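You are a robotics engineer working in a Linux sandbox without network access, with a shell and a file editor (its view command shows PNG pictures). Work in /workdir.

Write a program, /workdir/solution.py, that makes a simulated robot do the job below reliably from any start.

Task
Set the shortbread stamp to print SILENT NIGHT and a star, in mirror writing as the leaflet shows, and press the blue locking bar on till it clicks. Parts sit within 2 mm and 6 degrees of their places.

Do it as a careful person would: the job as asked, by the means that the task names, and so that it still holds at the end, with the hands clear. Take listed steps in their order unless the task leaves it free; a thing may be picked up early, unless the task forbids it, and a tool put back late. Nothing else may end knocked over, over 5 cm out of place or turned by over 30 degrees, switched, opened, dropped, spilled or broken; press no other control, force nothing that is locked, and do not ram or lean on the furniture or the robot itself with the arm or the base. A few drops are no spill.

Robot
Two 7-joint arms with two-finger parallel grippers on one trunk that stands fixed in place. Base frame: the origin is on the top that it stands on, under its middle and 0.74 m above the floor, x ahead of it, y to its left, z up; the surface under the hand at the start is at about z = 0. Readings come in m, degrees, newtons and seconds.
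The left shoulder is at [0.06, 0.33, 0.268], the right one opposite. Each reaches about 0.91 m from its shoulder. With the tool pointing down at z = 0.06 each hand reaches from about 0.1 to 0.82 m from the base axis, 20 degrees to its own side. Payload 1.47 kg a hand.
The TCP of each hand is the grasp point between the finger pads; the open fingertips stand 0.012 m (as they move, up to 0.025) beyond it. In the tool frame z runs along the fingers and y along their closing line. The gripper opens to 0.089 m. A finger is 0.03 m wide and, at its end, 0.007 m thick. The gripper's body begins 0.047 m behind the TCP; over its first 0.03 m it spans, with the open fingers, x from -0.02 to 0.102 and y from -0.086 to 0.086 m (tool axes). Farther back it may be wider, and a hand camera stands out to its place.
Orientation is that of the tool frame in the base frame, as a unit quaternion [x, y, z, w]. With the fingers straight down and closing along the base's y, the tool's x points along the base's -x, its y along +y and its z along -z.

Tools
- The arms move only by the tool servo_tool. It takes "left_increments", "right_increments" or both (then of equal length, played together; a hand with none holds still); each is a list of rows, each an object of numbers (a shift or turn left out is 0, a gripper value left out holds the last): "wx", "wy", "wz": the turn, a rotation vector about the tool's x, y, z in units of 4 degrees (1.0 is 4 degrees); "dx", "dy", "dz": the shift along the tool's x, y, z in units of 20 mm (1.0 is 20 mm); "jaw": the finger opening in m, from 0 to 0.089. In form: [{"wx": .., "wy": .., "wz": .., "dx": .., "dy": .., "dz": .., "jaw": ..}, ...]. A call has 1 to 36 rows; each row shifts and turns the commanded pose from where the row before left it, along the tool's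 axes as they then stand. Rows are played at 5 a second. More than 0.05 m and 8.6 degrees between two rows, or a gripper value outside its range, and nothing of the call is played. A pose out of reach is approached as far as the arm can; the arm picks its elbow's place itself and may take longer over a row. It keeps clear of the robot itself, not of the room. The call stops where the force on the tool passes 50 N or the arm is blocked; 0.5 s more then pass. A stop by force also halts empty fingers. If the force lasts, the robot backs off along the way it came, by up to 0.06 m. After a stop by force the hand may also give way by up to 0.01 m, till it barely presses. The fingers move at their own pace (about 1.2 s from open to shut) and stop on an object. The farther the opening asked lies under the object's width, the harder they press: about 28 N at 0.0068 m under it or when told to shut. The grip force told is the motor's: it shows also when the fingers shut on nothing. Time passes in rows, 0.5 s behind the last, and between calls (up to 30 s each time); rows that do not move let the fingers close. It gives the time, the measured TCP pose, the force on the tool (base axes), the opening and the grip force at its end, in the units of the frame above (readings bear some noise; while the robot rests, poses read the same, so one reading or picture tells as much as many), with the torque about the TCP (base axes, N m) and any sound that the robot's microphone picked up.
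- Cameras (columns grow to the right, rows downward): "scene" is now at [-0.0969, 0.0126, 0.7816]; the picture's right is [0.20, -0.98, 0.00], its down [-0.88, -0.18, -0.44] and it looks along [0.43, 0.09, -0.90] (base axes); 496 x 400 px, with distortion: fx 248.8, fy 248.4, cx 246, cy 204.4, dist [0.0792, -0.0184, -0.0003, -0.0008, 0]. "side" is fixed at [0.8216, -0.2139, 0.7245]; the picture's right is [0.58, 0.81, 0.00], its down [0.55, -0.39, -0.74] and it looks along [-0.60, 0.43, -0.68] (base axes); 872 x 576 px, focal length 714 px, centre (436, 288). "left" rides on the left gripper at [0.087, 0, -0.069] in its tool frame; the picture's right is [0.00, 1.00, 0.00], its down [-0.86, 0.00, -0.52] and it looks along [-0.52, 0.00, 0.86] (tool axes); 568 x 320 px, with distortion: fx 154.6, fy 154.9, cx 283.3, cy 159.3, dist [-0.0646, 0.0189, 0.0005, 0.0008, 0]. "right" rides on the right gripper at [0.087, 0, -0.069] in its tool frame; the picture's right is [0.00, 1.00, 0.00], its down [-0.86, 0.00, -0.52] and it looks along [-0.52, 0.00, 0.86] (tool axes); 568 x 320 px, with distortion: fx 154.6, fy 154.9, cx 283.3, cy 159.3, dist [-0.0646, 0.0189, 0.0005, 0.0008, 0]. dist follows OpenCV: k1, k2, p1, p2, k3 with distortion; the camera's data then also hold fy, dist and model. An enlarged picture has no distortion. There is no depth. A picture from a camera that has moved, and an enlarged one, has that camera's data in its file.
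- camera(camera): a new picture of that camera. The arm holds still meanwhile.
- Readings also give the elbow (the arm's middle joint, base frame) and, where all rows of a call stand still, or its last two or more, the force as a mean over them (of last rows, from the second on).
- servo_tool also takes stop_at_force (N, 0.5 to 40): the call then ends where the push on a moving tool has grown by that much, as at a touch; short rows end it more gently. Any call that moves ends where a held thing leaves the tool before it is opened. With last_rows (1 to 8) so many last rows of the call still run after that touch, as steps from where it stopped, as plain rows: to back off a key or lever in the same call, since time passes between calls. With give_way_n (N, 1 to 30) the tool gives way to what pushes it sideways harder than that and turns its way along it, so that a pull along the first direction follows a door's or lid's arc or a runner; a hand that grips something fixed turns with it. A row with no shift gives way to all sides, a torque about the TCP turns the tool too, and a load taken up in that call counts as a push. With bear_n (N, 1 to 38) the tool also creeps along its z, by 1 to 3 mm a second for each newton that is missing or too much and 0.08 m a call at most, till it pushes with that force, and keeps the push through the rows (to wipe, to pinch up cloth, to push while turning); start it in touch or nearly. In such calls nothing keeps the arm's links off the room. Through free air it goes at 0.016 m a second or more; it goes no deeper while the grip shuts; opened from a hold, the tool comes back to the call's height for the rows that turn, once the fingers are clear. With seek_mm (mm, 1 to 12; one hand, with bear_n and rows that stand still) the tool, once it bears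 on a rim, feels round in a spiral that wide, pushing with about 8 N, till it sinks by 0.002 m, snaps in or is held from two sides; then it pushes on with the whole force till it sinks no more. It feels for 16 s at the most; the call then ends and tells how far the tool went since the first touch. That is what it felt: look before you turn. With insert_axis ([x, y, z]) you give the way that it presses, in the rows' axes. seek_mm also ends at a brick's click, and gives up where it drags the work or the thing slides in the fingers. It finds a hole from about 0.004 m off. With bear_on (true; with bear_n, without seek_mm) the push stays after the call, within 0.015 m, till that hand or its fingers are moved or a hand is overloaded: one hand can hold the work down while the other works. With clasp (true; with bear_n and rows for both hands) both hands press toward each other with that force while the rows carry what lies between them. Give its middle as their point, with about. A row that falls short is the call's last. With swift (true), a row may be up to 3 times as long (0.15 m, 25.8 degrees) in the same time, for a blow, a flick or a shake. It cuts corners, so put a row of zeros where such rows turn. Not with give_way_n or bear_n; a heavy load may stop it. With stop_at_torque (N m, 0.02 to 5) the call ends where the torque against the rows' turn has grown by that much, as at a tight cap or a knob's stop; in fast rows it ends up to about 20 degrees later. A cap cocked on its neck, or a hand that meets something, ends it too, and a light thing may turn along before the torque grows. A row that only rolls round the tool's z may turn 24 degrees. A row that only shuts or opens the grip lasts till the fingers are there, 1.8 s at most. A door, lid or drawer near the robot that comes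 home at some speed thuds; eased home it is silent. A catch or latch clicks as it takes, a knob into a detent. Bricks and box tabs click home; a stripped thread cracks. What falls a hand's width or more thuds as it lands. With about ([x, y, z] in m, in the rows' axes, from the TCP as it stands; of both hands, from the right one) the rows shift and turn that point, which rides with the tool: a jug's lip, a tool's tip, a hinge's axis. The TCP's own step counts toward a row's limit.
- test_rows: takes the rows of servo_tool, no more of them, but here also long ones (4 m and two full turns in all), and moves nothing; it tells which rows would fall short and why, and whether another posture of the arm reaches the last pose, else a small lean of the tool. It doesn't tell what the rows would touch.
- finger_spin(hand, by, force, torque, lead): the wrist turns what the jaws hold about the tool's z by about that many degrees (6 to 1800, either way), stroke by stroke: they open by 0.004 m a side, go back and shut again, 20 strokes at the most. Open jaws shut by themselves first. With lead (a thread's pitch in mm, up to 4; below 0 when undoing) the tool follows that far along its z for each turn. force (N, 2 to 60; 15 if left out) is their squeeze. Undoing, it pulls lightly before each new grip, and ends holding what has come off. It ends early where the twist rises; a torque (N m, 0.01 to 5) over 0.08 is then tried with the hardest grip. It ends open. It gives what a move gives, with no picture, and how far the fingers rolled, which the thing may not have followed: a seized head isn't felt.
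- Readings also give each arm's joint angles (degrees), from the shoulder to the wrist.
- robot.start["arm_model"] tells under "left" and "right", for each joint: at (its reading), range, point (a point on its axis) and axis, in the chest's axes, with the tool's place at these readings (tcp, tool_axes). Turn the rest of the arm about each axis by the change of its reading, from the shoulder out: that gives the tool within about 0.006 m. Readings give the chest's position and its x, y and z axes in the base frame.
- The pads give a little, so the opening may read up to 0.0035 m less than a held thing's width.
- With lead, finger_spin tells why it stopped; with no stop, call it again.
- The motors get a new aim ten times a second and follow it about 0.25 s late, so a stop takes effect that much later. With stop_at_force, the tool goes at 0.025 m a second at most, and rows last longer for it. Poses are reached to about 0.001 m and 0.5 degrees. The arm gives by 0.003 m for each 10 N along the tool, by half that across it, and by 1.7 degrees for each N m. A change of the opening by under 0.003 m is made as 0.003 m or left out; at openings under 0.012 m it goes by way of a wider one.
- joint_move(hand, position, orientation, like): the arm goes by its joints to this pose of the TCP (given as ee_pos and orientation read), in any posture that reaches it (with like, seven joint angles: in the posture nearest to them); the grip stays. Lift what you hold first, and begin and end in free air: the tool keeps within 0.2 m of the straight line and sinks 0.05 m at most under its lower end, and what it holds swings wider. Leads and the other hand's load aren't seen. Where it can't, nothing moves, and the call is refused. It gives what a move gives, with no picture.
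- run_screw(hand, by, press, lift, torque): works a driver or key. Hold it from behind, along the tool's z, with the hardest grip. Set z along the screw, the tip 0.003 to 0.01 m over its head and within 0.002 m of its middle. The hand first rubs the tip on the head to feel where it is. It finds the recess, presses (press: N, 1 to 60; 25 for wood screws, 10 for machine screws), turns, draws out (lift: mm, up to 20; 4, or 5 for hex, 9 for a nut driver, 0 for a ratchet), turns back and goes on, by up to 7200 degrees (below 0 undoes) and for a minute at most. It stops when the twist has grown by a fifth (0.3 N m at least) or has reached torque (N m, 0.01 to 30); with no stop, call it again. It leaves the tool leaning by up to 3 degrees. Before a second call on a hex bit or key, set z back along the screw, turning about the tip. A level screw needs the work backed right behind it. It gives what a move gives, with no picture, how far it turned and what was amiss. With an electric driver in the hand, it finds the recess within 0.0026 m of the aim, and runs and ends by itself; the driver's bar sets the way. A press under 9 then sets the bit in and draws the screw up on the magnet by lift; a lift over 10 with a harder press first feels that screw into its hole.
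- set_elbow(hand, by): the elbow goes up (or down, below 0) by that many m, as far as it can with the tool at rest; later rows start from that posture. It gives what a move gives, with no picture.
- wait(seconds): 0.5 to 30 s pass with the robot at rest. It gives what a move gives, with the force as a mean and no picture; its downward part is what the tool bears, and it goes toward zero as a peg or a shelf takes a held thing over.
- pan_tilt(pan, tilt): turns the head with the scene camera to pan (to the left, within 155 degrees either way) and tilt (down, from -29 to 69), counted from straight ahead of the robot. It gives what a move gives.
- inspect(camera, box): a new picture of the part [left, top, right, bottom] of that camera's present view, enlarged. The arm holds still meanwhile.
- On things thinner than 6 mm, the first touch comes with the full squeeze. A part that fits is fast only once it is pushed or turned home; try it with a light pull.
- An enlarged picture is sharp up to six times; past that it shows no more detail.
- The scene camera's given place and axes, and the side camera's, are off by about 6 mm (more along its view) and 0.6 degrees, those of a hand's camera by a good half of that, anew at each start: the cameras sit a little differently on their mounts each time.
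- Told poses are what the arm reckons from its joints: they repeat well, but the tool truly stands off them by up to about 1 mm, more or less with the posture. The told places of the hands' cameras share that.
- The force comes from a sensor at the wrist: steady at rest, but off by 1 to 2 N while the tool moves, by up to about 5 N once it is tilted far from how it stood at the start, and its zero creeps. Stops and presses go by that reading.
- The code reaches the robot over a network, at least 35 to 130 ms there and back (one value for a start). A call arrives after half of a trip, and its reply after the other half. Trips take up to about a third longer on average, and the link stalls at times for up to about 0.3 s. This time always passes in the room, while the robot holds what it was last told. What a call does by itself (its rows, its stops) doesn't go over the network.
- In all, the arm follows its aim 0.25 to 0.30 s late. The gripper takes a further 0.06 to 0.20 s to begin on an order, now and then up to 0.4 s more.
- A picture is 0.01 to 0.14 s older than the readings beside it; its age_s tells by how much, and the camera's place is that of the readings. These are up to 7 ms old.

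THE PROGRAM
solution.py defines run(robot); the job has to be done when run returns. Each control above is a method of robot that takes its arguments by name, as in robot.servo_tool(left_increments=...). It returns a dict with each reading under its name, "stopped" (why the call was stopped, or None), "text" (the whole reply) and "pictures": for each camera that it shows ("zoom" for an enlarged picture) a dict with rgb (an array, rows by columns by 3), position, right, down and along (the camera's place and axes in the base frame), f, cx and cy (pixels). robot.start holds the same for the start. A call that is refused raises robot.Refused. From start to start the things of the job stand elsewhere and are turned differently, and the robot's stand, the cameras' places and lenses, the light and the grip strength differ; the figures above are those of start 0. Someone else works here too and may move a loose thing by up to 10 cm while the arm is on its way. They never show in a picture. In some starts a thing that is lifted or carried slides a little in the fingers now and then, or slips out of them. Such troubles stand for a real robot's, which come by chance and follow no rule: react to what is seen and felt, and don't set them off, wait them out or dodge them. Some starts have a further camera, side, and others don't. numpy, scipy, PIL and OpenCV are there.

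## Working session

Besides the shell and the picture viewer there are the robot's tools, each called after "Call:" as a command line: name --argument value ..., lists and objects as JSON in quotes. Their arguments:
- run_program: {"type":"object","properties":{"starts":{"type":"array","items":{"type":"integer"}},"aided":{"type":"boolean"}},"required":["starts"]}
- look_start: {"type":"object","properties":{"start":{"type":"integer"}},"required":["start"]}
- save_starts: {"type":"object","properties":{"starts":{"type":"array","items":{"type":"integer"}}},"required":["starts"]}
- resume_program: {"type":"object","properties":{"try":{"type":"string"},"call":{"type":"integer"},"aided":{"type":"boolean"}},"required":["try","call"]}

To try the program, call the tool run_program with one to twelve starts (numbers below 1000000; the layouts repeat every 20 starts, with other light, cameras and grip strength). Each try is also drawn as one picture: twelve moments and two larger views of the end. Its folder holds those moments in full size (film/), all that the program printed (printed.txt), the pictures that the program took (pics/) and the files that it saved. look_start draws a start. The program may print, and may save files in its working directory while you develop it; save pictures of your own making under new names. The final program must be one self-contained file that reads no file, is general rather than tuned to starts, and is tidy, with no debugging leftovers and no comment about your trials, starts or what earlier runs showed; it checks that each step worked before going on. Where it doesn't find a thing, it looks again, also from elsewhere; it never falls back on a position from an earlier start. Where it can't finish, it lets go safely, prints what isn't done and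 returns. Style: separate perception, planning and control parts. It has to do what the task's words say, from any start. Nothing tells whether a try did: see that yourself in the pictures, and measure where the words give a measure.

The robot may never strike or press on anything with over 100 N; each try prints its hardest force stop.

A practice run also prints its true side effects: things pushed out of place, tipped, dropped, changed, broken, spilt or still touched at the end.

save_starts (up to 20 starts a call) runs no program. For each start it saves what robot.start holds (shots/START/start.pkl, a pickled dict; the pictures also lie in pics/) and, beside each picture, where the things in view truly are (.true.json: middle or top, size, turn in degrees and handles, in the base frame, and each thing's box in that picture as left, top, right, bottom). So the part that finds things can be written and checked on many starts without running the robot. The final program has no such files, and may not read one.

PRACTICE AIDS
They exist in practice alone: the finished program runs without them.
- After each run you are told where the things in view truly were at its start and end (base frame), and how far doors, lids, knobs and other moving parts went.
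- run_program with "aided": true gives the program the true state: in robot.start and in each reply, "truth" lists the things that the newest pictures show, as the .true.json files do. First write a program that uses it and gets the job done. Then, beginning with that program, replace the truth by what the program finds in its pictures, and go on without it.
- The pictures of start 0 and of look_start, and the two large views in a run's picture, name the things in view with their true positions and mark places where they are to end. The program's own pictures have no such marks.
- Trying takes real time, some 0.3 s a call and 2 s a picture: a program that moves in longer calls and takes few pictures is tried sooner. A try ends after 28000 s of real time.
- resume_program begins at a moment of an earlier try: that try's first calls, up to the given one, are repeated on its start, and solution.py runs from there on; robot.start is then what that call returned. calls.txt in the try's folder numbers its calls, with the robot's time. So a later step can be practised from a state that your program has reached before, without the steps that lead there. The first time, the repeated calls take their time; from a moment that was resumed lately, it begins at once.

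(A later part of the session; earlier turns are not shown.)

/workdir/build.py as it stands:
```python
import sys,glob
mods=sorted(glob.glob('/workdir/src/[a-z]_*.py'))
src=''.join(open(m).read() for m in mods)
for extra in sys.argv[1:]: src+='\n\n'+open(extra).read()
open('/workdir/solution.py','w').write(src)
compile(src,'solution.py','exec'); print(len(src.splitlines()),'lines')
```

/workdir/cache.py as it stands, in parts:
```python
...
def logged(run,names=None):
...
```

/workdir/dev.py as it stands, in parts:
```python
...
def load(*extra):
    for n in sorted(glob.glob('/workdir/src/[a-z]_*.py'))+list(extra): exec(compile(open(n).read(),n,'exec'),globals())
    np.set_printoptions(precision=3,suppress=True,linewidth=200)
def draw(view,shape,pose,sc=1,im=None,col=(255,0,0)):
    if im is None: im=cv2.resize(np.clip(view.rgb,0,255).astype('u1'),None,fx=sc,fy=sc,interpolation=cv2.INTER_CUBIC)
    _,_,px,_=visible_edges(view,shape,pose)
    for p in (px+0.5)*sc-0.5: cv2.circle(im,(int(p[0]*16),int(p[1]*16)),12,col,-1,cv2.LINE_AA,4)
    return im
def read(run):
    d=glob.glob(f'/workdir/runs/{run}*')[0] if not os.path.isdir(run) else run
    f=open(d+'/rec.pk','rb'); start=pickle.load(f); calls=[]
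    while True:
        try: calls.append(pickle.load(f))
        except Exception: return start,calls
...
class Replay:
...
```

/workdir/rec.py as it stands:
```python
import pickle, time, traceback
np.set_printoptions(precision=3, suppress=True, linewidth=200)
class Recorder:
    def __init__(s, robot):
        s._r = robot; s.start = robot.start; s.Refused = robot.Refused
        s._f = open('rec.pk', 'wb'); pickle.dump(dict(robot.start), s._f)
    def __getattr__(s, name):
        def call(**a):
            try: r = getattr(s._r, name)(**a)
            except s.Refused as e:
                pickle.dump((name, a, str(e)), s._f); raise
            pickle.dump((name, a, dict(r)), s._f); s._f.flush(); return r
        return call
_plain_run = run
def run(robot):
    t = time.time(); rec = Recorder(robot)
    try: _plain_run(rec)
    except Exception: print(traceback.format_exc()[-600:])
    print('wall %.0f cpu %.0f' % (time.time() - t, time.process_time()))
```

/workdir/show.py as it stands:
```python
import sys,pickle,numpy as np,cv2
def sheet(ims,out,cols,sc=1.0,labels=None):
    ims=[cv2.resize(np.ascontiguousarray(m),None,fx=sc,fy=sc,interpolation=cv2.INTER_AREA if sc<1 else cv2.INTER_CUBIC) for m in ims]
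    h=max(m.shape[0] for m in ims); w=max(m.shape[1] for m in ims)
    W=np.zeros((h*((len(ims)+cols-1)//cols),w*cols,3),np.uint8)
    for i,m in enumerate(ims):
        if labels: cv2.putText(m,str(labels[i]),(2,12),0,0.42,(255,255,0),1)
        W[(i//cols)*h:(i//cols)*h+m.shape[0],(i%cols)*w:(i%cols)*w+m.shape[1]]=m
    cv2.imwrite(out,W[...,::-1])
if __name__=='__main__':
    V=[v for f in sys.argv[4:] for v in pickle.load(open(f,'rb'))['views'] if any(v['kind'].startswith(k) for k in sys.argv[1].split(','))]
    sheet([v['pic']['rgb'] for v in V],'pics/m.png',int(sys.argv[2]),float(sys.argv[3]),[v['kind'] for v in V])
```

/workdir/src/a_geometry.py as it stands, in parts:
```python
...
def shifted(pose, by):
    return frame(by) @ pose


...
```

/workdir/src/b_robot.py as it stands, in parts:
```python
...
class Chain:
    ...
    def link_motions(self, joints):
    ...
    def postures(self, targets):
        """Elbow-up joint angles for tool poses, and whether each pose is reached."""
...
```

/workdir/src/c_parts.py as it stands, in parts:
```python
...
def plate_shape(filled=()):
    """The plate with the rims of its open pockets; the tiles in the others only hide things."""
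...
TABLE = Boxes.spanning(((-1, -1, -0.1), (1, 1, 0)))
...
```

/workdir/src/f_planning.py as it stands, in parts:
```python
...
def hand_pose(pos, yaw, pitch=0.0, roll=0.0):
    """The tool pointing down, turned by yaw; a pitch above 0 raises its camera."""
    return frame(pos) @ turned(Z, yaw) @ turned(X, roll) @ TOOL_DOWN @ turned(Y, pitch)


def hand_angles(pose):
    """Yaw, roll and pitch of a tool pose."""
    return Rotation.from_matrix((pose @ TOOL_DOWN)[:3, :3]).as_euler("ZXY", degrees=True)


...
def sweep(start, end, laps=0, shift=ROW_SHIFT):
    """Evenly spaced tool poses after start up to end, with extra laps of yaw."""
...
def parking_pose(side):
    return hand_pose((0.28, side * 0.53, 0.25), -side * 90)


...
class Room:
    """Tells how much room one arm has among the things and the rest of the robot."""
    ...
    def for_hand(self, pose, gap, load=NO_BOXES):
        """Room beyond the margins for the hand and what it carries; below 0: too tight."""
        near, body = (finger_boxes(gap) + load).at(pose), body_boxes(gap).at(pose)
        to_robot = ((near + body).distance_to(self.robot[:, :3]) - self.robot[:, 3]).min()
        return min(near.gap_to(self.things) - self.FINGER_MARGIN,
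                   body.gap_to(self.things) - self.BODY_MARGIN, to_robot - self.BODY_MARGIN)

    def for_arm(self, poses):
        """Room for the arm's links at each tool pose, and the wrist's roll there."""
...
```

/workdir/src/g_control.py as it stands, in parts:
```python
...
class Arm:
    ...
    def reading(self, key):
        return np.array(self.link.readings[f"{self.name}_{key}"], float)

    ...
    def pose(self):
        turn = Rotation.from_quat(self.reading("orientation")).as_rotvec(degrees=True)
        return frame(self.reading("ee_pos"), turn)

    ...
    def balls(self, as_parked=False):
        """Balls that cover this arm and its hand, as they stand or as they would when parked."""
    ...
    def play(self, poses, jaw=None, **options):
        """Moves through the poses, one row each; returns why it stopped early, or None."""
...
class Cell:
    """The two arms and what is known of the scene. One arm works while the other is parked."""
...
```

View /workdir/pics/m.png

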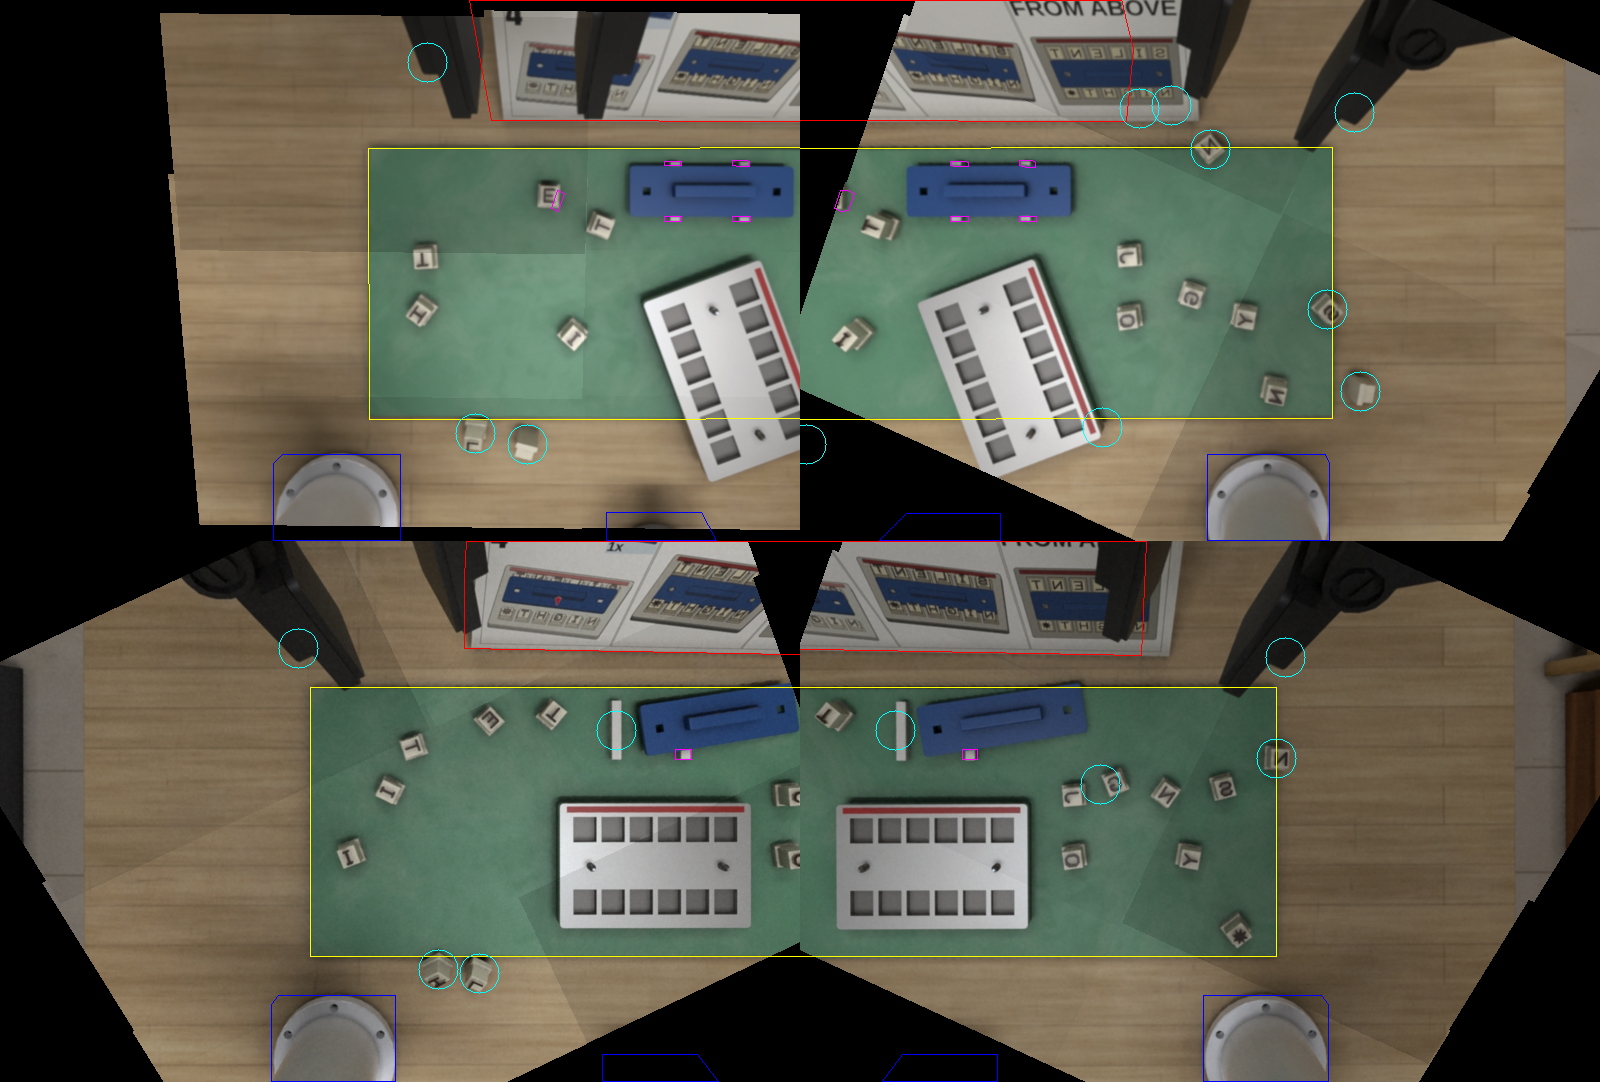

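```bash
cd /workdir && cat > t.py <<'EOF'
import dev; dev.load(); from dev import *
for run in ('011_start5','011_start12'):
    st,calls=read(run); cell=Cell(Replay(run)); last={}
    for k,(n,a,r) in enumerate(calls):
        if n!='servo_tool': continue
        cell.link.readings.update(r); arm=cell.arms['left_increments' in a]
        j=arm.joints; m=arm.chain.postures([arm.pose])[0][0]
        if abs(j[2]-last.get(arm.name,999))>14 or arm.parked:
            last[arm.name]=j[2]; print(k,arm.name[0],'P' if arm.parked else ' ',np.round(arm.pose[:3,3]*1e3).astype(int),np.round(hand_angles(arm.pose)).astype(int),np.round(j).astype(int),'model',np.round(m[[0,1,3,6]]).astype(int),'elbow',np.round(arm.reading('elbow')*100).astype(int))
    print()
EOF
python3 t.py | cut -c1-170
```

```text
1 r P [ 280 -530  250] [90  0  0] [-29 -36 -11 145  -7  71  54] model [-42 -35 145  48] elbow [ -6 -27  54]
3 l P [280 530 251] [-90   0   0] [-46 -36   3 145   2  71  46] model [-42 -36 145  48] elbow [-3 23 54]
5 r   [439   1 319] [ 0  0 25] [  54   26  -30   69   24  110 -152] model [  34   24   70 -144] elbow [ 18 -21  51]
11 r   [262  30 188] [90  0  0] [ 52  -8   8 133   1  55 150] model [ 61  -8 133 151] elbow [  6 -32  56]
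17 r   [263  -6 189] [-90   0  -5] [ 84 -12 -23 134  -8  62 -25] model [ 59 -11 134 -29] elbow [  8 -34  56]
20 r   [329   4 176] [ 0  0 15] [  90    5  -44  121   15   67 -142] model [  46    3  121 -140] elbow [ 10 -27  56]
23 r   [ 435 -216  321] [-25   0  25] [  76    0  -68  101   14  100 -147] model [   8    0  101 -147] elbow [ 11 -32  56]
31 r P [ 280 -530  249] [90  0  0] [-28 -36 -12 145  -8  71  55] model [-42 -36 145  48] elbow [ -6 -28  53]
33 l   [265 -19 188] [-90   0   0] [-30 -54  73 130  52  79 109] model [ 60  -9 134 149] elbow [-11  17  45]
39 l   [266  17 189] [90  0 -5] [ 10 -18  45 136  11  62 -42] model [ 58 -12 136 -30] elbow [ 0 30 56]
42 l   [333   6 176] [ 0  0 15] [  18    3   27  122   10   67 -140] model [  45    3  122 -141] elbow [11 29 56]
45 l   [435 228 321] [25  0 25] [   0    0    7  101   13  100 -148] model [   7    0  101 -148] elbow [11 32 56]
56 l   [158 193 360] [-108    0   20] [-32 -89  33 130  22 120  59] model [ 74 -47 132 143] elbow [-17  15  32]
57 l   [156 192 116] [-100    0   20] [  5 -83  66 165  46  92  98] model [ 68 -41 169 154] elbow [-23  31  32]
66 l   [482 362 120] [30  0  0] [-100  -54   85  131   59   70  163] model [  -4    0  136 -155] elbow [15 11 44]
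69 l   [486 360 120] [130   0   0] [-108   -4  104  135    5   44  -58] model [ -4   1 135 -54] elbow [12 31 56]
72 l   [403  42 120] [120   0   0] [-90  -7 130 131   7  45 -25] model [ 40   5 131 -19] elbow [10 26 56]
78 l P [280 530 249] [-90   0   0] [-148   67  131  141  -44   94   93] model [-42 -35 145  47] elbow [-14  50  41]
80 r   [ 347 -162  121] [90  0  0] [ -4 -20  36 153  17  45 107] model [ 30 -17 154 120] elbow [  0 -30  56]
83 r   [ 350 -160  122] [-170    0    0] [ 11 -17  19 153   8  44  14] model [ 30 -16 153  21] elbow [  2 -32  56]
86 r   [ 376 -337  120] [-180    0    0] [ -3 -20   2 157   1  44  -2] model [ -1 -20 157  -2] elbow [  1 -32  56]
95 r   [ 338 -227   81] [-126    0    0] [  5 -18  17 162   9  36 -40] model [ 20 -18 162 -34] elbow [  1 -32  56]
102 r   [302  49  90] [-90   0   0] [ 23  10  34 132  -9  40 -26] model [ 57   8 132 -33] elbow [ 14 -27  55]
116 r   [ 343 -285   82] [-75   0   0] [  4 -20   6 164   3  36 -98] model [  9 -20 164 -96] elbow [  1 -33  56]
123 r   [303 -64  88] [-90   0   0] [ 17  -8  31 150   6  37 -47] model [ 48  -7 150 -42] elbow [  6 -30  56]
133 r P [ 280 -530  250] [90  0  0] [-52 -36   8 145   5  71  43] model [-42 -36 145  48] elbow [ -2 -22  53]
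135 l   [383 246  81] [-162    0    0] [-88  48 100 151 -59  59  76] model [ 15 -10 156  33] elbow [12 54 47]
162 l   [302 -36  66] [90  0  0] [-21  54  84 129 -64  64  10] model [ 56  10 135 -34] elbow [30 37 43]
187 l   [153 183  84] [-25   0  16] [ -68   84  108  167  -56   92 -104] model [  50  -36  173 -159] elbow [22 58 32]
190 l   [146 185  47] [-24   0  16] [-65 114  92 168 -76 116 -95] model [  52  -29  176 -160] elbow [22 55 15]
193 l   [435 288 322] [25  0 25] [-61  76 121  97 -42 123 -96] model [  -1   -1  102 -155] elbow [23 55 37]
201 l P [281 530 251] [-90   0   0] [-158   57  134  142  -37   86   85] model [-42 -35 145  48] elbow [-14  45  46]
203 r   [ 434 -273  320] [-25   0  25] [  27   -1  -25  102   10  101 -154] model [   1   -1  102 -154] elbow [ 11 -33  56]
211 r   [276   5 168] [-180    0   -5] [ 14  -9  40 134  12  56  47] model [ 55  -7 134  52] elbow [  5 -30  56]
215 r   [ 375 -338  120] [180   0   0] [ -6 -21   4 157   2  44  -3] model [ -2 -21 157  -2] elbow [  1 -32  56]
224 r   [402  48 120] [-90   0   0] [ 23  17  26 116 -10  49 -35] model [ 48  15 117 -42] elbow [ 17 -26  54]
227 r   [400  44 120] [10  0  0] [   6   19   44  118  -18   50 -130] model [  48   14  118 -142] elbow [ 19 -28  53]
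230 r P [ 278 -530  250] [90  0  0] [-71 -39  23 144  15  73  33] model [-43 -36 145  48] elbow [  3 -18  53]
231 r P [ 280 -530  250] [90  0  0] [-72 -40  24 144  16  73  32] model [-42 -36 145  48] elbow [  4 -18  53]
233 l   [142 156 116] [-120    0   20] [-83  38 161 166 -25  69 157] model [ 79 -36 167 147] elbow [ 9 47 53]
238 l   [189 189 116] [10  0 20] [-74 104 109 162 -56 105 -76] model [  33  -38  168 -145] elbow [19 59 21]
252 l   [168 193 174] [100   0   0] [-106   72  160  171  -20   80   -9] model [ 52 -69 172 -28] elbow [ 1 59 41]
255 l   [565 275 115] [90  0 20] [-70  57  81 116 -44  58 -60] model [  -1   16  118 -109] elbow [20 55 42]
258 l   [534 238 116] [-170    0   20] [-104   -7  117  141   -5   18   28] model [ 11   3 140  41] elbow [12 28 56]
264 l   [484 426 121] [-80   0   0] [-110  -23   94  132   31   50   64] model [-13   2 134  87] elbow [15 24 54]
267 l   [152 183  85] [155   0 -15] [  3 -56  55 170  46  78 -12] model [ 50 -38 173  21] elbow [-17  30  46]
273 l   [146 186  44] [156   0 -15] [ 23 -34  38 176  35  53   3] model [ 52 -29 177  21] elbow [-7 35 53]
289 l   [304 178  43] [-120    0    0] [-14 -17  52 165  28  29  72] model [ 32 -11 166  92] elbow [ 2 28 56]
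304 l   [419 108  80] [-130    0    0] [  5   6  26 138  -4  37  85] model [ 32   5 138  82] elbow [14 30 56]
322 l P [279 530 250] [-90   0   0] [-47 -36   4 145   2  71  46] model [-42 -35 145  48] elbow [-2 23 54]
331 r   [229  -9  89] [-90   0   0] [  5 -11  58 149  16  38 -40] model [ 62  -6 150 -28] elbow [  3 -29  56]
342 r   [ 374 -338   81] [-92   0   0] [-16 -15  16 160   7  35 -94] model [ -1 -14 160 -89] elbow [  4 -31  56]
349 r   [231 -64  89] [-90   0   0] [ 11 -22  50 158  27  40 -52] model [ 57 -15 159 -33] elbow [ -3 -31  55]
377 r P [ 280 -530  250] [90  0  0] [-65 -38  18 145  12  72  36] model [-43 -36 145  47] elbow [  2 -20  53]
379 l   [171 254 117] [ 6 18 21] [  56  -39  -24  166  -11   78 -124] model [  34  -36  167 -136] elbow [ 0 46 53]
403 l P [279 530 250] [-90   0   0] [-35 -36  -6 145  -4  71  52] model [-42 -35 145  48] elbow [-5 26 54]
405 r   [ 438 -133  321] [ 0  0 25] [  19   10    3   89    9  104 -157] model [  22   10   89 -158] elbow [ 15 -30  55]
413 r   [277   5 169] [-180    0   -5] [  8 -10  46 134  13  57  46] model [ 55  -7 134  52] elbow [  4 -30  56]
417 r   [253   5 169] [ 0  0 -5] [  30  -15   31  142    4   49 -122] model [  62  -13  142 -114] elbow [  2 -32  56]
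424 r   [401  42 120] [100   0   0] [ 50  14  -3 118   1  48 127] model [ 47  14 118 127] elbow [ 14 -24  54]
427 r P [ 280 -530  251] [90  0  0] [ 13 -51 -42 143 -32  82  79] model [-42 -36 145  47] elbow [-13 -41  48]
429 l   [162 190 115] [-90   0  20] [ -7 -97  70 162  52 106  95] model [ 65 -38 168 159] elbow [-22  24  25]
440 l   [192 216 174] [170   0   0] [ 27 -70  13 172  12  78  19] model [ 41 -68 172  31] elbow [-17  44  42]
446 l   [548 276 116] [80  0 20] [   8   16  -10  118   28   54 -119] model [  -1   15  118 -117] elbow [19 32 54]
449 l   [150 201  91] [-45  21  25] [  44  -23   24  163   -1   69 -156] model [  67  -22  163 -148] elbow [-1 36 56]
456 l   [319 231  95] [30  0 35] [  15   -1   -9  143   21   68 -157] model [   6   -1  143 -157] elbow [11 33 56]
462 l   [298 219 121] [30  0  0] [  18  -34    8  166    6   48 -129] model [  25  -33  166 -124] elbow [-6 36 54]
465 l   [300 220  80] [120   0   0] [  1 -28  28 168  20  39 -50] model [ 25 -25 169 -35] elbow [-4 31 55]
472 l   [231  18  90] [90  0  0] [ 13 -12  50 151  14  37 -39] model [ 61  -8 151 -28] elbow [ 3 30 56]
483 l P [281 531 249] [-90   0   0] [-58 -36  13 144   8  71  40] model [-42 -35 145  47] elbow [ 0 21 54]
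485 r   [ 209 -312   86] [-52   0  30] [ 47 -93 -81 167 -52  96 -91] model [ -17  -32  171 -156] elbow [-10 -58  26]
498 r   [ 319 -298  120] [-60   0   0] [ 75 -76 -65 160 -62  86 -63] model [   7  -34  166 -113] elbow [  3 -61  36]
504 r   [ 322 -302   43] [-150    0    0] [ 73 -56 -80 164 -70  60  24] model [  6 -16 170 -24] elbow [  4 -57  44]
508 r   [230  76  89] [-90   0   0] [170 -39 -98 130 -50  55  13] model [ 67   7 134 -22] elbow [ 26 -31  49]
518 r   [ 435 -215  321] [-25   0  25] [124 -69 -64  98 -38 114 -93] model [   8    0  101 -147] elbow [ 25 -52  39]
526 r P [ 280 -530  249] [90  0  0] [ 16 -53 -43 143 -33  82  81] model [-42 -36 145  48] elbow [-13 -42  48]
528 l   [436 227 322] [25  0 25] [  21    0  -14  101   13  100 -149] model [   7    0  101 -149] elbow [11 32 56]
536 l   [277   5 169] [-180    0   -5] [  7 -12  46 136  15  57  44] model [ 54  -9 136  52] elbow [ 3 30 56]
540 l   [491 361 121] [180   0   0] [-19   2  14 134   0  45  -4] model [ -4   2 134  -5] elbow [12 34 56]
546 l   [402  47 121] [-90   0   0] [  7   5  33 132  -3  45 132] model [ 40   4 132 130] elbow [12 29 56]
549 l   [400  44 121] [10  0  0] [ -12    6   52  131   -7   45 -125] model [  40    4  131 -130] elbow [13 30 56]
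552 l P [280 530 251] [-90   0   0] [-87 -45  35 144  24  77  24] model [-42 -36 145  48] elbow [ 8 15 51]
560 r   [276   5 169] [-180    0   -5] [ 70  -7 -15 135   3  55  54] model [ 55  -7 135  52] elbow [  8 -32  56]
568 r   [413 -64  81] [-82   0   1] [ 70  10 -33 134  10  38 -69] model [ 37   8 134 -63] elbow [ 12 -25  55]
589 r P [ 279 -531  245] [90  0  0] [ -1 -43 -33 144 -22  75  70] model [-43 -35 145  48] elbow [-11 -36  51]

1 r P [ 280 -530  250] [90  0  0] [-32 -36  -8 145  -5  71  53] model [-42 -36 145  48] elbow [ -6 -27  53]
3 l P [280 530 250] [-90   0   0] [-45 -35   2 145   1  71  46] model [-42 -35 145  47] elbow [-3 24 54]
5 r   [439   0 322] [ 0  0 25] [  52   26  -27   69   23  110 -151] model [  34   24   70 -145] elbow [ 18 -21  51]
11 r   [255  35 188] [90  0  0] [ 50  -8  12 132   2  56 150] model [ 62  -8 132 152] elbow [  6 -32  56]
17 r   [255  -1 189] [-90   0  -5] [ 80 -11 -19 134  -6  61 -25] model [ 60 -11 134 -28] elbow [  7 -34  56]
20 r   [321  10 176] [ 0  0 15] [  85    4  -39  121   15   67 -141] model [  47    3  121 -139] elbow [ 10 -27  56]
23 r   [ 435 -214  321] [-25   0  25] [  70    0  -62  101   14  100 -147] model [   8    0  101 -147] elbow [ 11 -32  56]
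31 r P [ 280 -530  250] [90  0  0] [-30 -36 -10 145  -6  71  54] model [-42 -36 145  48] elbow [ -6 -27  54]
33 l   [255 -17 188] [-90   0   0] [-27 -54  72 131  52  79 110] model [ 61 -11 135 151] elbow [-12  18  45]
39 l   [255  18 189] [90  0 -5] [ 14 -19  43 137  11  62 -41] model [ 59 -13 137 -29] elbow [-1 31 56]
42 l   [321   8 176] [ 0  0 15] [  22    1   24  124   11   66 -140] model [  46    1  124 -140] elbow [10 29 56]
45 l   [435 229 321] [25  0 25] [   3   -1    3  102   13  100 -148] model [   7   -1  102 -148] elbow [11 32 56]
59 l   [488 363 251] [-86   0   0] [-27  -9  21 122   4  66  87] model [ -4  -9 123  90] elbow [ 7 31 56]
63 l P [279 530 250] [-90   0   0] [-38 -36  -4 145  -2  71  50] model [-42 -36 145  48] elbow [-4 25 54]
65 r   [ 161 -254  116] [90  0 20] [ 27 -67  37 176  18  80 124] model [ 57 -57 177 151] elbow [-18 -42  42]
68 r   [ 488 -339  121] [90  0  0] [-17   1  15 135   0  44  89] model [ -1   1 135  89] elbow [ 12 -33  56]
81 r   [291 -62  89] [-90   0   0] [  6 -11  44 151  13  37 -50] model [ 49  -8 151 -41] elbow [  4 -30  56]
91 r P [ 280 -530  250] [90  0  0] [-62 -37  16 145  10  72  38] model [-42 -36 145  48] elbow [  1 -20  53]
100 l   [290 -34  88] [90  0  0] [ 46   6  12 136  -2  39 -31] model [ 58   6 136 -32] elbow [11 26 55]
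110 l   [297 329  79] [179   0   0] [  4 -33  -6 174  -4  39   2] model [  0 -33 174  -1] elbow [-6 34 54]
134 l   [290  22  88] [90  0  0] [ 41  -2  12 145   1  37 -37] model [ 53  -2 145 -36] elbow [ 8 30 56]
144 l P [280 531 250] [-90   0   0] [-32 -36  -9 145  -5  71  53] model [-43 -36 145  47] elbow [-6 27 54]
150 r   [ 435 -273  320] [-25   0  25] [  14   -1  -13  102   11  102 -153] model [   1   -1  102 -154] elbow [ 11 -33  56]
158 r P [ 280 -530  249] [90  0  0] [-60 -37  14 145   9  71  39] model [-42 -36 145  47] elbow [  0 -21  53]
160 l   [436 288 321] [25  0 25] [  71   -1  -71  101    9  102 -155] model [  -1    0  101 -156] elbow [11 34 56]
168 l   [266   9 168] [180   0  -5] [ 41 -10  14 138   8  56  50] model [ 55 -10 138  52] elbow [ 5 32 56]
172 l   [147 212 115] [-120    0   20] [ 47 -63  36 176  15  74 116] model [ 76 -55 176 142] elbow [-13  49  44]
175 l   [489 421 121] [-120    0    0] [ 11   3 -23 132   2  45  47] model [-12   3 133  48] elbow [13 34 56]
181 l P [280 530 249] [-90   0   0] [  6 -47 -38 143 -27  78  74] model [-42 -35 145  48] elbow [-12  38  50]
183 r   [ 162 -253  116] [90  0 20] [ 27 -66  36 176  18  79 124] model [ 57 -57 177 151] elbow [-18 -42  43]
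186 r   [ 487 -400  120] [90  0  0] [-18   2   9 134   0  44  81] model [ -9   2 134  81] elbow [ 12 -34  56]
192 r P [ 280 -530  250] [90  0  0] [-43 -36   1 145   0  71  48] model [-42 -36 145  48] elbow [ -3 -24  54]
194 l   [ 222 -223   80] [-169    0    0] [ 60  31  16 101 -11  49  92] model [ 74  30 101  85] elbow [14 15 49]
219 l   [290 223  95] [-120    0   20] [ 39 -28  -1 168 -28  47 120] model [ 39 -28 168 119] elbow [-1 39 55]
225 l   [301 242 120] [-120    0    0] [ 38 -37 -20 167 -16  50  92] model [ 20 -35 167  80] elbow [-4 43 53]
248 l   [256 183  82] [59  0  0] [ 66 -36 -37 171 -31  44 -63] model [ 37 -31 172 -84] elbow [ 3 47 53]
255 l   [217  22  89] [91  0  0] [ 84 -10 -21 153  -6  37 -22] model [ 63  -9 153 -26] elbow [ 8 33 56]
266 l   [405 152  82] [125   0   0] [ 63  -1 -36 145  -1  35 -26] model [ 27  -1 145 -27] elbow [10 31 56]
273 l   [217  50  89] [-90   0   0] [ 63 -14  -3 158  -1  37 152] model [ 61 -14 158 151] elbow [ 5 35 56]
283 l   [260 141  81] [168   0   0] [ 69 -26 -29 166 -20  38  45] model [ 43 -23 167  31] elbow [ 5 42 55]
301 l P [280 530 251] [-90   0   0] [  8 -48 -39 143 -28  80  76] model [-42 -36 145  48] elbow [-12  39  49]
310 r   [218  -5  90] [-90   0   0] [ 32  -8  32 150   7  37 -31] model [ 64  -7 150 -26] elbow [  5 -30  56]
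321 r   [ 254 -177   80] [-77   0   0] [ 29 -31  11 172  10  38 -72] model [ 38 -30 172 -66] elbow [ -4 -37  55]
328 r   [219  78  90] [-90   0   0] [ 35   8  34 134  -7  39 -16] model [ 69   6 135 -21] elbow [ 11 -26  55]
338 r   [ 177 -280   85] [-163    0  -30] [ 12 -29  10 169   6  70  -2] model [ 20 -29 169   2] elbow [ -3 -34  55]
354 r   [ 302 -299   81] [-60   0   0] [  24  -33  -21  172  -18   41 -100] model [   7  -31  172 -112] elbow [ -4 -40  54]
361 r   [218 -62  88] [-90   0   0] [ 47 -17  14 160   6  36 -35] model [ 60 -16 160 -30] elbow [  3 -35  56]
383 r   [254   9  86] [-90   0   0] [ 32  -1  28 144   1  37 -30] model [ 60  -1 144 -30] elbow [  8 -29  56]
429 r P [ 280 -530  250] [90  0  0] [-75 -40  26 144  17  74  30] model [-42 -35 145  47] elbow [  4 -18  52]
431 l   [439 147 320] [ 0  0 25] [ 141  -59  -75   87  -35  118 -115] model [  20    9   89 -159] elbow [28 44 43]
439 l   [267   6 168] [180   0  -5] [100 -14 -44 137  -6  56  61] model [ 55 -10 137  52] elbow [10 36 56]
480 l P [279 531 246] [-90   0   0] [  8 -48 -39 144 -29  79  76] model [-43 -35 145  47] elbow [-12  39  49]
```

```bash
cd /workdir && cat > exp4.py <<'EOF'
def run(robot):
    cell=Cell(robot); link=cell.link; R,L=cell.arms; LOG=open('log.txt','w')
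    def jm(a,p,tag=''):
        like,ok=a.chain.postures([p]); j0=a.joints; t0=link.readings['time_s']
        J=np.linspace(j0,like[0],21); T=a.chain.link_motions(J)[:,6]@a.chain.tool
        try: r=link.call('joint_move',hand=a.name,position=[float(v) for v in p[:3,3]],orientation=[float(v) for v in Rotation.from_matrix(p[:3,:3]).as_quat()],like=[float(v) for v in like[0]])
        except Trouble as e: print(a.name[0],tag,np.round(p[:3,3]*1e3),np.round(hand_angles(p)),ok,np.round(like[0]),str(e)[:170],file=LOG,flush=True); return
        a.aim=p
        print(a.name[0],tag,np.round(p[:3,3]*1e3),np.round(hand_angles(p)),'dt %.1f'%(r['time_s']-t0),'dj',np.round(like[0]-j0),'off',np.round(a.joints-like[0]),'err',np.round((a.pose[:3,3]-p[:3,3])*1e3,1),'sink %.0f'%((min(T[0,2,3],T[-1,2,3])-T[:,2,3].min())*1e3),r['stopped'],file=LOG,flush=True)
        return r
    r=jm(L,parking_pose(1)); print(r['text'][:300],file=LOG); jm(R,parking_pose(-1))
    for x,y,yaw in ((.26,0,-90),(.40,-.25,180),(.26,0,90),(.30,-.35,-120),(.30,.2,180),(.30,-.35,180),(.30,-.35,100),(.30,-.35,-100),(.31,-.35,-100),(.26,0,-90)):
        jm(R,hand_pose((x,y,0.14),yaw))
    for x,y in ((.16,-.22),(.15,-.18),(.16,-.285),(.16,.22),(.14,0)):
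        for yaw,p in ((180,0),(90,0),(-90,0),(-45,0),(180,-25),(-90,25),(-45,25)):
            q=hand_pose((x,y,0.085),yaw,p); rm=Room(R.chain,TABLE,L.balls())
            tag='hand %.0f arm %.0f'%(rm.for_hand(q,0.03)*1e3,rm.for_arm([q])[0][0]*1e3)
            if jm(R,shifted(q,0.04*Z),tag):
                R.play(sweep(R.aim,shifted(q,-0.01*Z),shift=0.01)+[shifted(q,-0.01*Z)]); print('     servo',np.round(R.joints),np.round((R.pose[:3,3]-q[:3,3])*1e3+[0,0,10],1),link.readings['stopped'],file=LOG)
                R.play(sweep(R.aim,shifted(q,0.04*Z),shift=0.02)+[shifted(q,0.04*Z)])
        jm(R,hand_pose((.3,-.1,0.16),180))
    jm(R,hand_pose((.55,0,0.13),180),'into leaflet')
EOF
python3 build.py exp4.py rec.py
```

```text
2022 lines
```

Call:
run_program --starts '[12]'

```text
start 12: the program ran to its end; ended at 139 s after 85 calls; force stops 0; side effects: none; picture: runs/012_start12/film.png
truly, at the start (base frame, m): stamp plate middle [0.254, 0.008, 0.024], turned -90.0 degrees; letter s tile middle [0.411, -0.248, 0.021], turned 118.0 degrees; letter i tile middle [0.261, 0.141, 0.021], turned 168.0 degrees; letter l tile middle [0.161, 0.239, 0.021], turned 64.0 degrees; letter e tile middle [0.352, 0.116, 0.021], turned 7.0 degrees; letter n tile middle [0.223, -0.223, 0.021], turned -169.0 degrees; letter t tile middle [0.407, 0.151, 0.021], turned 125.0 degrees; letter n tile middle [0.161, -0.285, 0.021], turned 107.0 degrees; letter i tile middle [0.302, 0.257, 0.021], turned 101.0 degrees; letter g tile middle [0.415, -0.183, 0.021], turned -103.0 degrees; letter h tile middle [0.257, 0.184, 0.021], turned -121.0 degrees; letter t tile middle [0.298, 0.329, 0.021], turned -2.0 degrees; star tile middle [0.254, -0.177, 0.021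], turned 104.0 degrees; locking bar middle [0.389, 0.008, 0.025], turned -90.0 degrees; letter j tile middle [0.323, -0.132, 0.021], turned -175.0 degrees; letter o tile middle [0.261, -0.132, 0.021], turned -172.0 degrees
truly, at the end (base frame, m): stamp plate middle [0.254, 0.008, 0.024], turned -90.0 degrees; letter s tile middle [0.411, -0.248, 0.021], turned 118.0 degrees; letter i tile middle [0.261, 0.141, 0.021], turned 168.0 degrees; letter l tile middle [0.161, 0.239, 0.021], turned 64.0 degrees; letter e tile middle [0.352, 0.116, 0.021], turned 7.0 degrees; letter n tile middle [0.223, -0.223, 0.021], turned -169.0 degrees; letter t tile middle [0.407, 0.151, 0.021], turned 125.0 degrees; letter n tile middle [0.161, -0.285, 0.021], turned 107.0 degrees; letter i tile middle [0.302, 0.257, 0.021], turned 101.0 degrees; letter g tile middle [0.415, -0.183, 0.021], turned -103.0 degrees; letter h tile middle [0.257, 0.184, 0.021], turned -121.0 degrees; letter t tile middle [0.298, 0.329, 0.021], turned -2.0 degrees; star tile middle [0.254, -0.177, 0.021], turned 104.0 degrees; locking bar middle [0.389, 0.008, 0.025], turned -90.0 degrees; shortbread stamp leaflet middle [0.629, 0.035, 0.133], turned -82.0 degrees; green work board middle [0.294, 0.008, 0.009], turned -90.0 degrees
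wall 116 cpu 1
```

```bash
cd /workdir && sed 's/\. / /g; s/  */ /g; s/\.\]/]/g' runs/012_start12/log.txt | cut -c1-215
```

```text
l [280 530 250] [-90 0 -0] dt 4.8 dj [-78 -10 16 23 7 -12 205] off [ 1 0 -1 -0 -1 0 1] err [-0.3 0.1 0 ] sink 0 None
time_s: 4.8
left_ee_pos: [0.2797, 0.5301, 0.25]
left_orientation: [0.707, 0.707, -0.002, -0.001]
left_ft_force: [-0.1, -0.1, -0.1]
left_moment: [0.01, -0.02, 0.0]
left_finger_gap: 0.0888
left_gripper_force: 0.1
left_joint angles: [-40.9, -35.3, -1.1, 144.7, -0.8, 70.9, 48.4]
left_elbow: [-0.0359, 0.
r [ 280 -530 250] [90 0 -0] dt 4.4 dj [-103 -2 25 17 13 -13 186] off [ 1 -0 -1 0 -0 -0 0] err [-0.5 0.1 -0.5] sink 0 None
r [260 0 140] [-90 0 -0] dt 2.7 dj [100 27 1 -3 0 -24 -79] off [-2 0 2 -0 0 -0 -0] err [-0.5 0.6 0.1] sink 0 None
r [ 400 -250 140] [180 0 -0] dt 1.8 dj [-44 -7 -2 7 -0 0 45] off [-1 -0 0 0 0 -0 -0] err [ 0.2 -0.9 0.3] sink 0 None
r [260 0 140] [90 0 -0] dt 3.4 dj [ 46 7 -0 -7 -0 -0 136] off [-3 0 4 -0 0 0 -0] err [-0.3 0.2 -0.2] sink 0 None
r [ 300 -350 140] [-120 0 -0] dt 4.9 dj [ -60 -34 -4 26 -0 9 -213] off [ 1 -0 -1 0 -1 0 0] err [-0.2 -0.4 0.2] sink 0 None
r [300 200 140] [180 0 -0] dt 3.5 dj [ 70 69 1 -71 1 2 130] off [-3 0 3 -0 -2 0 1] err [-0.2 0.1 0.2] sink 0 None
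r [ 300 -350 140] [180 0 -0] dt 2.3 dj [-68 -69 -3 71 2 -2 -71] off [ 0 -0 -0 0 -0 -0 -0] err [-0.3 -0.5 0.1] sink 0 None
r [ 300 -350 140] [100 0 -0] dt 2.3 dj [-0 0 0 -0 0 0 80] off [-1 -0 1 -0 1 -0 -0] err [ 0.1 -0.1 0 ] sink 0 None
r [ 300 -350 140] [-100 0 0] dt 3.9 dj [ 1 0 -1 0 -1 0 -160] off [ 2 -0 -2 0 -2 -0 2] err [ 0.1 0 -0.4] sink 0 None
r [ 310 -350 140] [-100 0 0] dt 0.8 dj [-2 3 2 -2 2 -1 -1] off [ 2 0 -2 0 -2 -0 2] err [ 0.2 0.1 -0.3] sink 0 None
r [260 0 140] [-90 0 -0] dt 2.0 dj [ 61 31 2 -24 2 -7 52] off [-2 -0 2 -0 0 -0 0] err [-0.3 0.2 0 ] sink 0 None
r hand 13 arm -1000 [ 160 -220 125] [180 0 -0] [False] [ 48 -81 0 177 0 78 48] joint_move was refused: it found no way there; nothing moved
r hand 15 arm -1000 [ 160 -220 125] [90 0 -0] [False] [ 48 -81 0 177 0 78 138] joint_move was refused: it found no way there; nothing moved
r hand 15 arm -1000 [ 160 -220 125] [-90 0 -0] dt 2.4 dj [ -9 -72 -2 35 -0 32 -11] off [ 23 -4 -29 4 -29 6 23] err [ 0 0.1 -1.2] sink 0 None
 servo [ 96 -116 -67 181 -67 115 7] [ 0.4 1.5 10.9] None
r hand 23 arm -1000 [ 160 -220 125] [-45 0 -0] [False] [ 48 -81 0 177 0 78 -87] joint_move was refused: it found no way there; nothing moved
r hand 44 arm 38 [ 160 -220 125] [180 0 -25] dt 2.2 dj [-70 62 48 -7 61 -31 17] off [ 0 0 -1 -0 -0 -0 0] err [-0.1 0.3 0.2] sink 0 None
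 servo [ 30 -33 -0 174 14 62 21] [-0.7 -0.1 -0.3] None
r hand -13 arm -1000 [ 160 -220 125] [-90 0 25] [False] [ -2 -112 0 177 26 106 -85] joint_move was refused: it found no way there; nothing moved
r hand 26 arm -1000 [ 160 -220 125] [-45 0 25] [False] [ 13 -63 0 177 22 79 -128] joint_move was refused: it found no way there; nothing moved
r [ 300 -100 160] [180 0 -0] dt 1.4 dj [ 14 21 0 -19 -12 -25 20] off [-2 0 2 -0 1 0 -1] err [-0.3 0.4 -0.1] sink 0 None
r hand 38 arm -1000 [ 150 -180 125] [180 0 -0] dt 1.6 dj [ 17 -45 -2 27 -1 16 16] off [-1 0 2 2 2 -0 -1] err [-0.1 -0.2 -0.9] sink 0 None
 servo [ 95 -75 -56 181 -57 75 95] [ 0 0.3 -0 ] None
r hand 19 arm -1000 [ 150 -180 125] [90 0 -0] dt 1.7 dj [-40 16 44 1 44 -18 53] off [-2 0 3 2 3 -0 -2] err [0.2 0.4 0.1] sink 0 None
 servo [ 43 -66 23 181 23 65 133] [ 0.2 -0.3 29.5] None
r hand 44 arm -1000 [ 150 -180 125] [-90 0 -0] dt 4.0 dj [ 18 4 -20 1 -20 -6 -163] off [-0 0 -0 2 0 -0 -0] err [-0.2 0.4 0.2] sink 0 None
 servo [ 95 -76 -57 181 -57 75 5] [ 0.3 -0.1 0.2] None
r hand 43 arm -1000 [ 150 -180 125] [-45 0 -0] dt 2.4 dj [-40 16 44 1 44 -18 -82] off [ 0 0 -0 2 -0 -0 0] err [ 0.2 -0.2 -0.3] sink 0 None
 servo [ 95 -75 -56 181 -56 75 -39] [ 0 0.4 -0.2] None
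r hand 44 arm 46 [ 150 -180 125] [180 0 -25] dt 2.1 dj [-60 43 44 -9 60 -13 70] off [-1 0 0 -0 0 0 -0] err [0.4 0.4 0.1] sink 0 None
 servo [ 40 -29 1 171 19 59 28] [-0.2 -0.1 -0.1] None
r hand 2 arm -1000 [ 150 -180 125] [-90 0 25] [False] [ 25 -112 0 177 23 96 -60] joint_move was refused: it found no way there; nothing moved
r hand 43 arm -1000 [ 150 -180 125] [-45 0 25] dt 3.7 dj [ -10 -23 -1 10 8 -0 -148] off [-2 0 2 2 2 1 -2] err [-0.2 0.2 -0.4] sink 0 None
 servo [ 70 -86 -80 181 -57 75 -68] [-0.1 0 -0.3] None
r [ 300 -100 160] [180 0 -0] dt 2.9 dj [-32 72 64 -27 42 -32 106] off [-1 0 2 -0 0 0 -0] err [ 0.3 -0.3 -0.2] sink 0 None
r hand -16 arm -1000 [ 160 -285 125] [180 0 -0] [False] [ 24 -106 0 177 0 100 24] joint_move was refused: it found no way there; nothing moved
r hand -20 arm -1000 [ 160 -285 125] [90 0 -0] [False] [ 24 -106 0 177 0 100 114] joint_move was refused: it found no way there; nothing moved
r hand -20 arm -1000 [ 160 -285 125] [-90 0 -0] [False] [ 24 -106 0 177 0 100 -66] joint_move was refused: it found no way there; nothing moved
r hand -19 arm -1000 [ 160 -285 125] [-45 0 -0] [False] [ 24 -106 0 177 0 100 -111] joint_move was refused: it found no way there; nothing moved
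r hand 21 arm 23 [ 160 -285 125] [180 0 -25] dt 1.7 dj [-30 -29 -2 22 5 31 -33] off [-0 -1 0 0 0 0 -0] err [-0.6 0.2 -0.3] sink 0 None
 servo [ 12 -46 0 175 6 75 10] [-0.2 -0.4 22.6] None
r hand -23 arm -1000 [ 160 -285 125] [-90 0 25] [False] [ -35 -102 0 177 21 109 -121] joint_move was refused: it found no way there; nothing moved
r hand 5 arm -1000 [ 160 -285 125] [-45 0 25] [False] [ -9 -64 0 177 14 87 -148] joint_move was refused: it found no way there; nothing moved
r [ 300 -100 160] [180 0 -0] dt 1.6 dj [ 32 30 -0 -21 -5 -34 33] off [-2 0 2 -0 1 0 -1] err [-0.1 0.4 -0.2] sink 0 None
r hand 13 arm 21 [160 220 125] [180 0 -0] [ True] [ 80 23 0 104 0 53 80] joint_move was refused: it found no way there; nothing moved
r hand 15 arm 21 [160 220 125] [90 0 -0] [ True] [ 80 23 0 104 0 53 170] joint_move was refused: it found no way there; nothing moved
r hand 15 arm 21 [160 220 125] [-90 0 -0] [ True] [ 80 23 0 104 0 53 -10] joint_move was refused: it found no way there; nothing moved
r hand -25 arm 21 [160 220 125] [-45 0 -0] [ True] [ 80 23 0 104 0 53 -55] joint_move was refused: it found no way there; nothing moved
r hand 44 arm 75 [160 220 125] [180 0 -25] [ True] [71 29 0 96 26 66 58] joint_move was refused: it found no way there; nothing moved
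r hand 27 arm 36 [160 220 125] [-90 0 25] [ True] [ 80 13 0 129 17 14 -26] joint_move was refused: it found no way there; nothing moved
r hand 15 arm 72 [160 220 125] [-45 0 25] [ True] [ 74 18 0 117 36 39 -88] joint_move was refused: it found no way there; nothing moved
r [ 300 -100 160] [180 0 -0] dt 1.2 dj [ 2 -0 -2 0 -1 -0 1] off [-2 0 2 -0 1 -0 -1] err [ 0.3 -0.1 -0.3] sink 0 None
r hand 44 arm 33 [140 0 125] [180 0 -0] dt 1.5 dj [34 6 -2 2 -1 -7 33] off [-2 0 2 0 1 -0 -1] err [ 0 -0.4 -0.3] sink 0 None
 servo [ 73 -8 3 155 1 33 76] [ 0.4 -0.1 -0.2] None
r hand 17 arm 33 [140 0 125] [90 0 -0] dt 2.5 dj [ 4 0 -4 -0 -1 -0 91] off [-5 -0 5 0 2 0 -1] err [ 0.1 -0.1 -0.2] sink 0 None
 servo [ 71 -8 6 155 1 33 166] [ 0 0 -0.2] None
r hand 17 arm 33 [140 0 125] [-90 0 -0] dt 4.2 dj [ 6 0 -6 0 -2 -0 -178] off [-0 0 0 -0 0 0 -0] err [-0.2 0.1 -0.5] sink 0 None
 servo [ 76 -8 1 155 0 34 -14] [ 0.3 -0.2 -0.1] None
r hand 38 arm 33 [140 0 125] [-45 0 -0] dt 1.7 dj [ 1 0 -1 0 -1 -0 -44] off [-1 -0 0 -0 0 0 -0] err [ 0 -0.1 0.2] sink 0 None
 servo [ 75 -8 1 155 0 33 -59] [ 0.2 0.2 -0.4] None
r hand 44 arm 101 [140 0 125] [180 0 -25] dt 2.9 dj [-11 9 -1 -8 26 14 106] off [-5 -0 5 0 1 0 -1] err [ 0.1 -0.3 0.1] sink 4 None
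 servo [ 59 -0 6 146 30 50 42] [-0.5 0 0.1] None
r hand 18 arm 31 [140 0 125] [-90 0 25] dt 2.4 dj [ 20 -21 -6 28 -4 -45 -80] off [ 1 -0 -2 -0 -1 -0 0] err [-0.1 -0.2 -0.1] sink 9 None
 servo [105 -15 -24 172 34 -3 -44] [-0.2 0.5 -0.2] None
r hand 44 arm 80 [140 0 125] [-45 0 25] dt 2.1 dj [-12 8 0 -13 16 26 -65] off [-0 0 1 -0 -0 0 0] err [0 0.6 0.6] sink 6 None
 servo [ 70 -10 -1 160 51 30 -111] [-0.4 0 -0.4] None
r [ 300 -100 160] [180 0 -0] dt 3.6 dj [-22 -1 -1 -9 -40 13 144] off [-2 0 2 -0 1 0 -1] err [ 0.2 -0.3 0.7] sink 0 None
r into leaflet [550 0 130] [180 0 -0] dt 2.0 dj [ -8 50 -2 -55 -1 5 -9] off [ 1 0 -1 -0 0 0 -1] err [-0.2 0.2 -0.4] sink 0 None
```

```bash
cd /workdir && cat > t.py <<'EOF'
import dev; dev.load(); from dev import *
from cache import *
ims=[];lab=[]
for n,k,a,o in logged('011_start12',['track_plate']):
    if k in (103,211,265,300,386,396,457,467,238):
        ims.append(draw(a[0][0],plate_shape(a[2]),o.pose if o else a[1])); lab.append(k)
sheet(ims,'pics/m.png',3,1,lab)
EOF
time python3 t.py
```

```text
real	1m11.358s
user	1m16.771s
sys	0m2.174s
```

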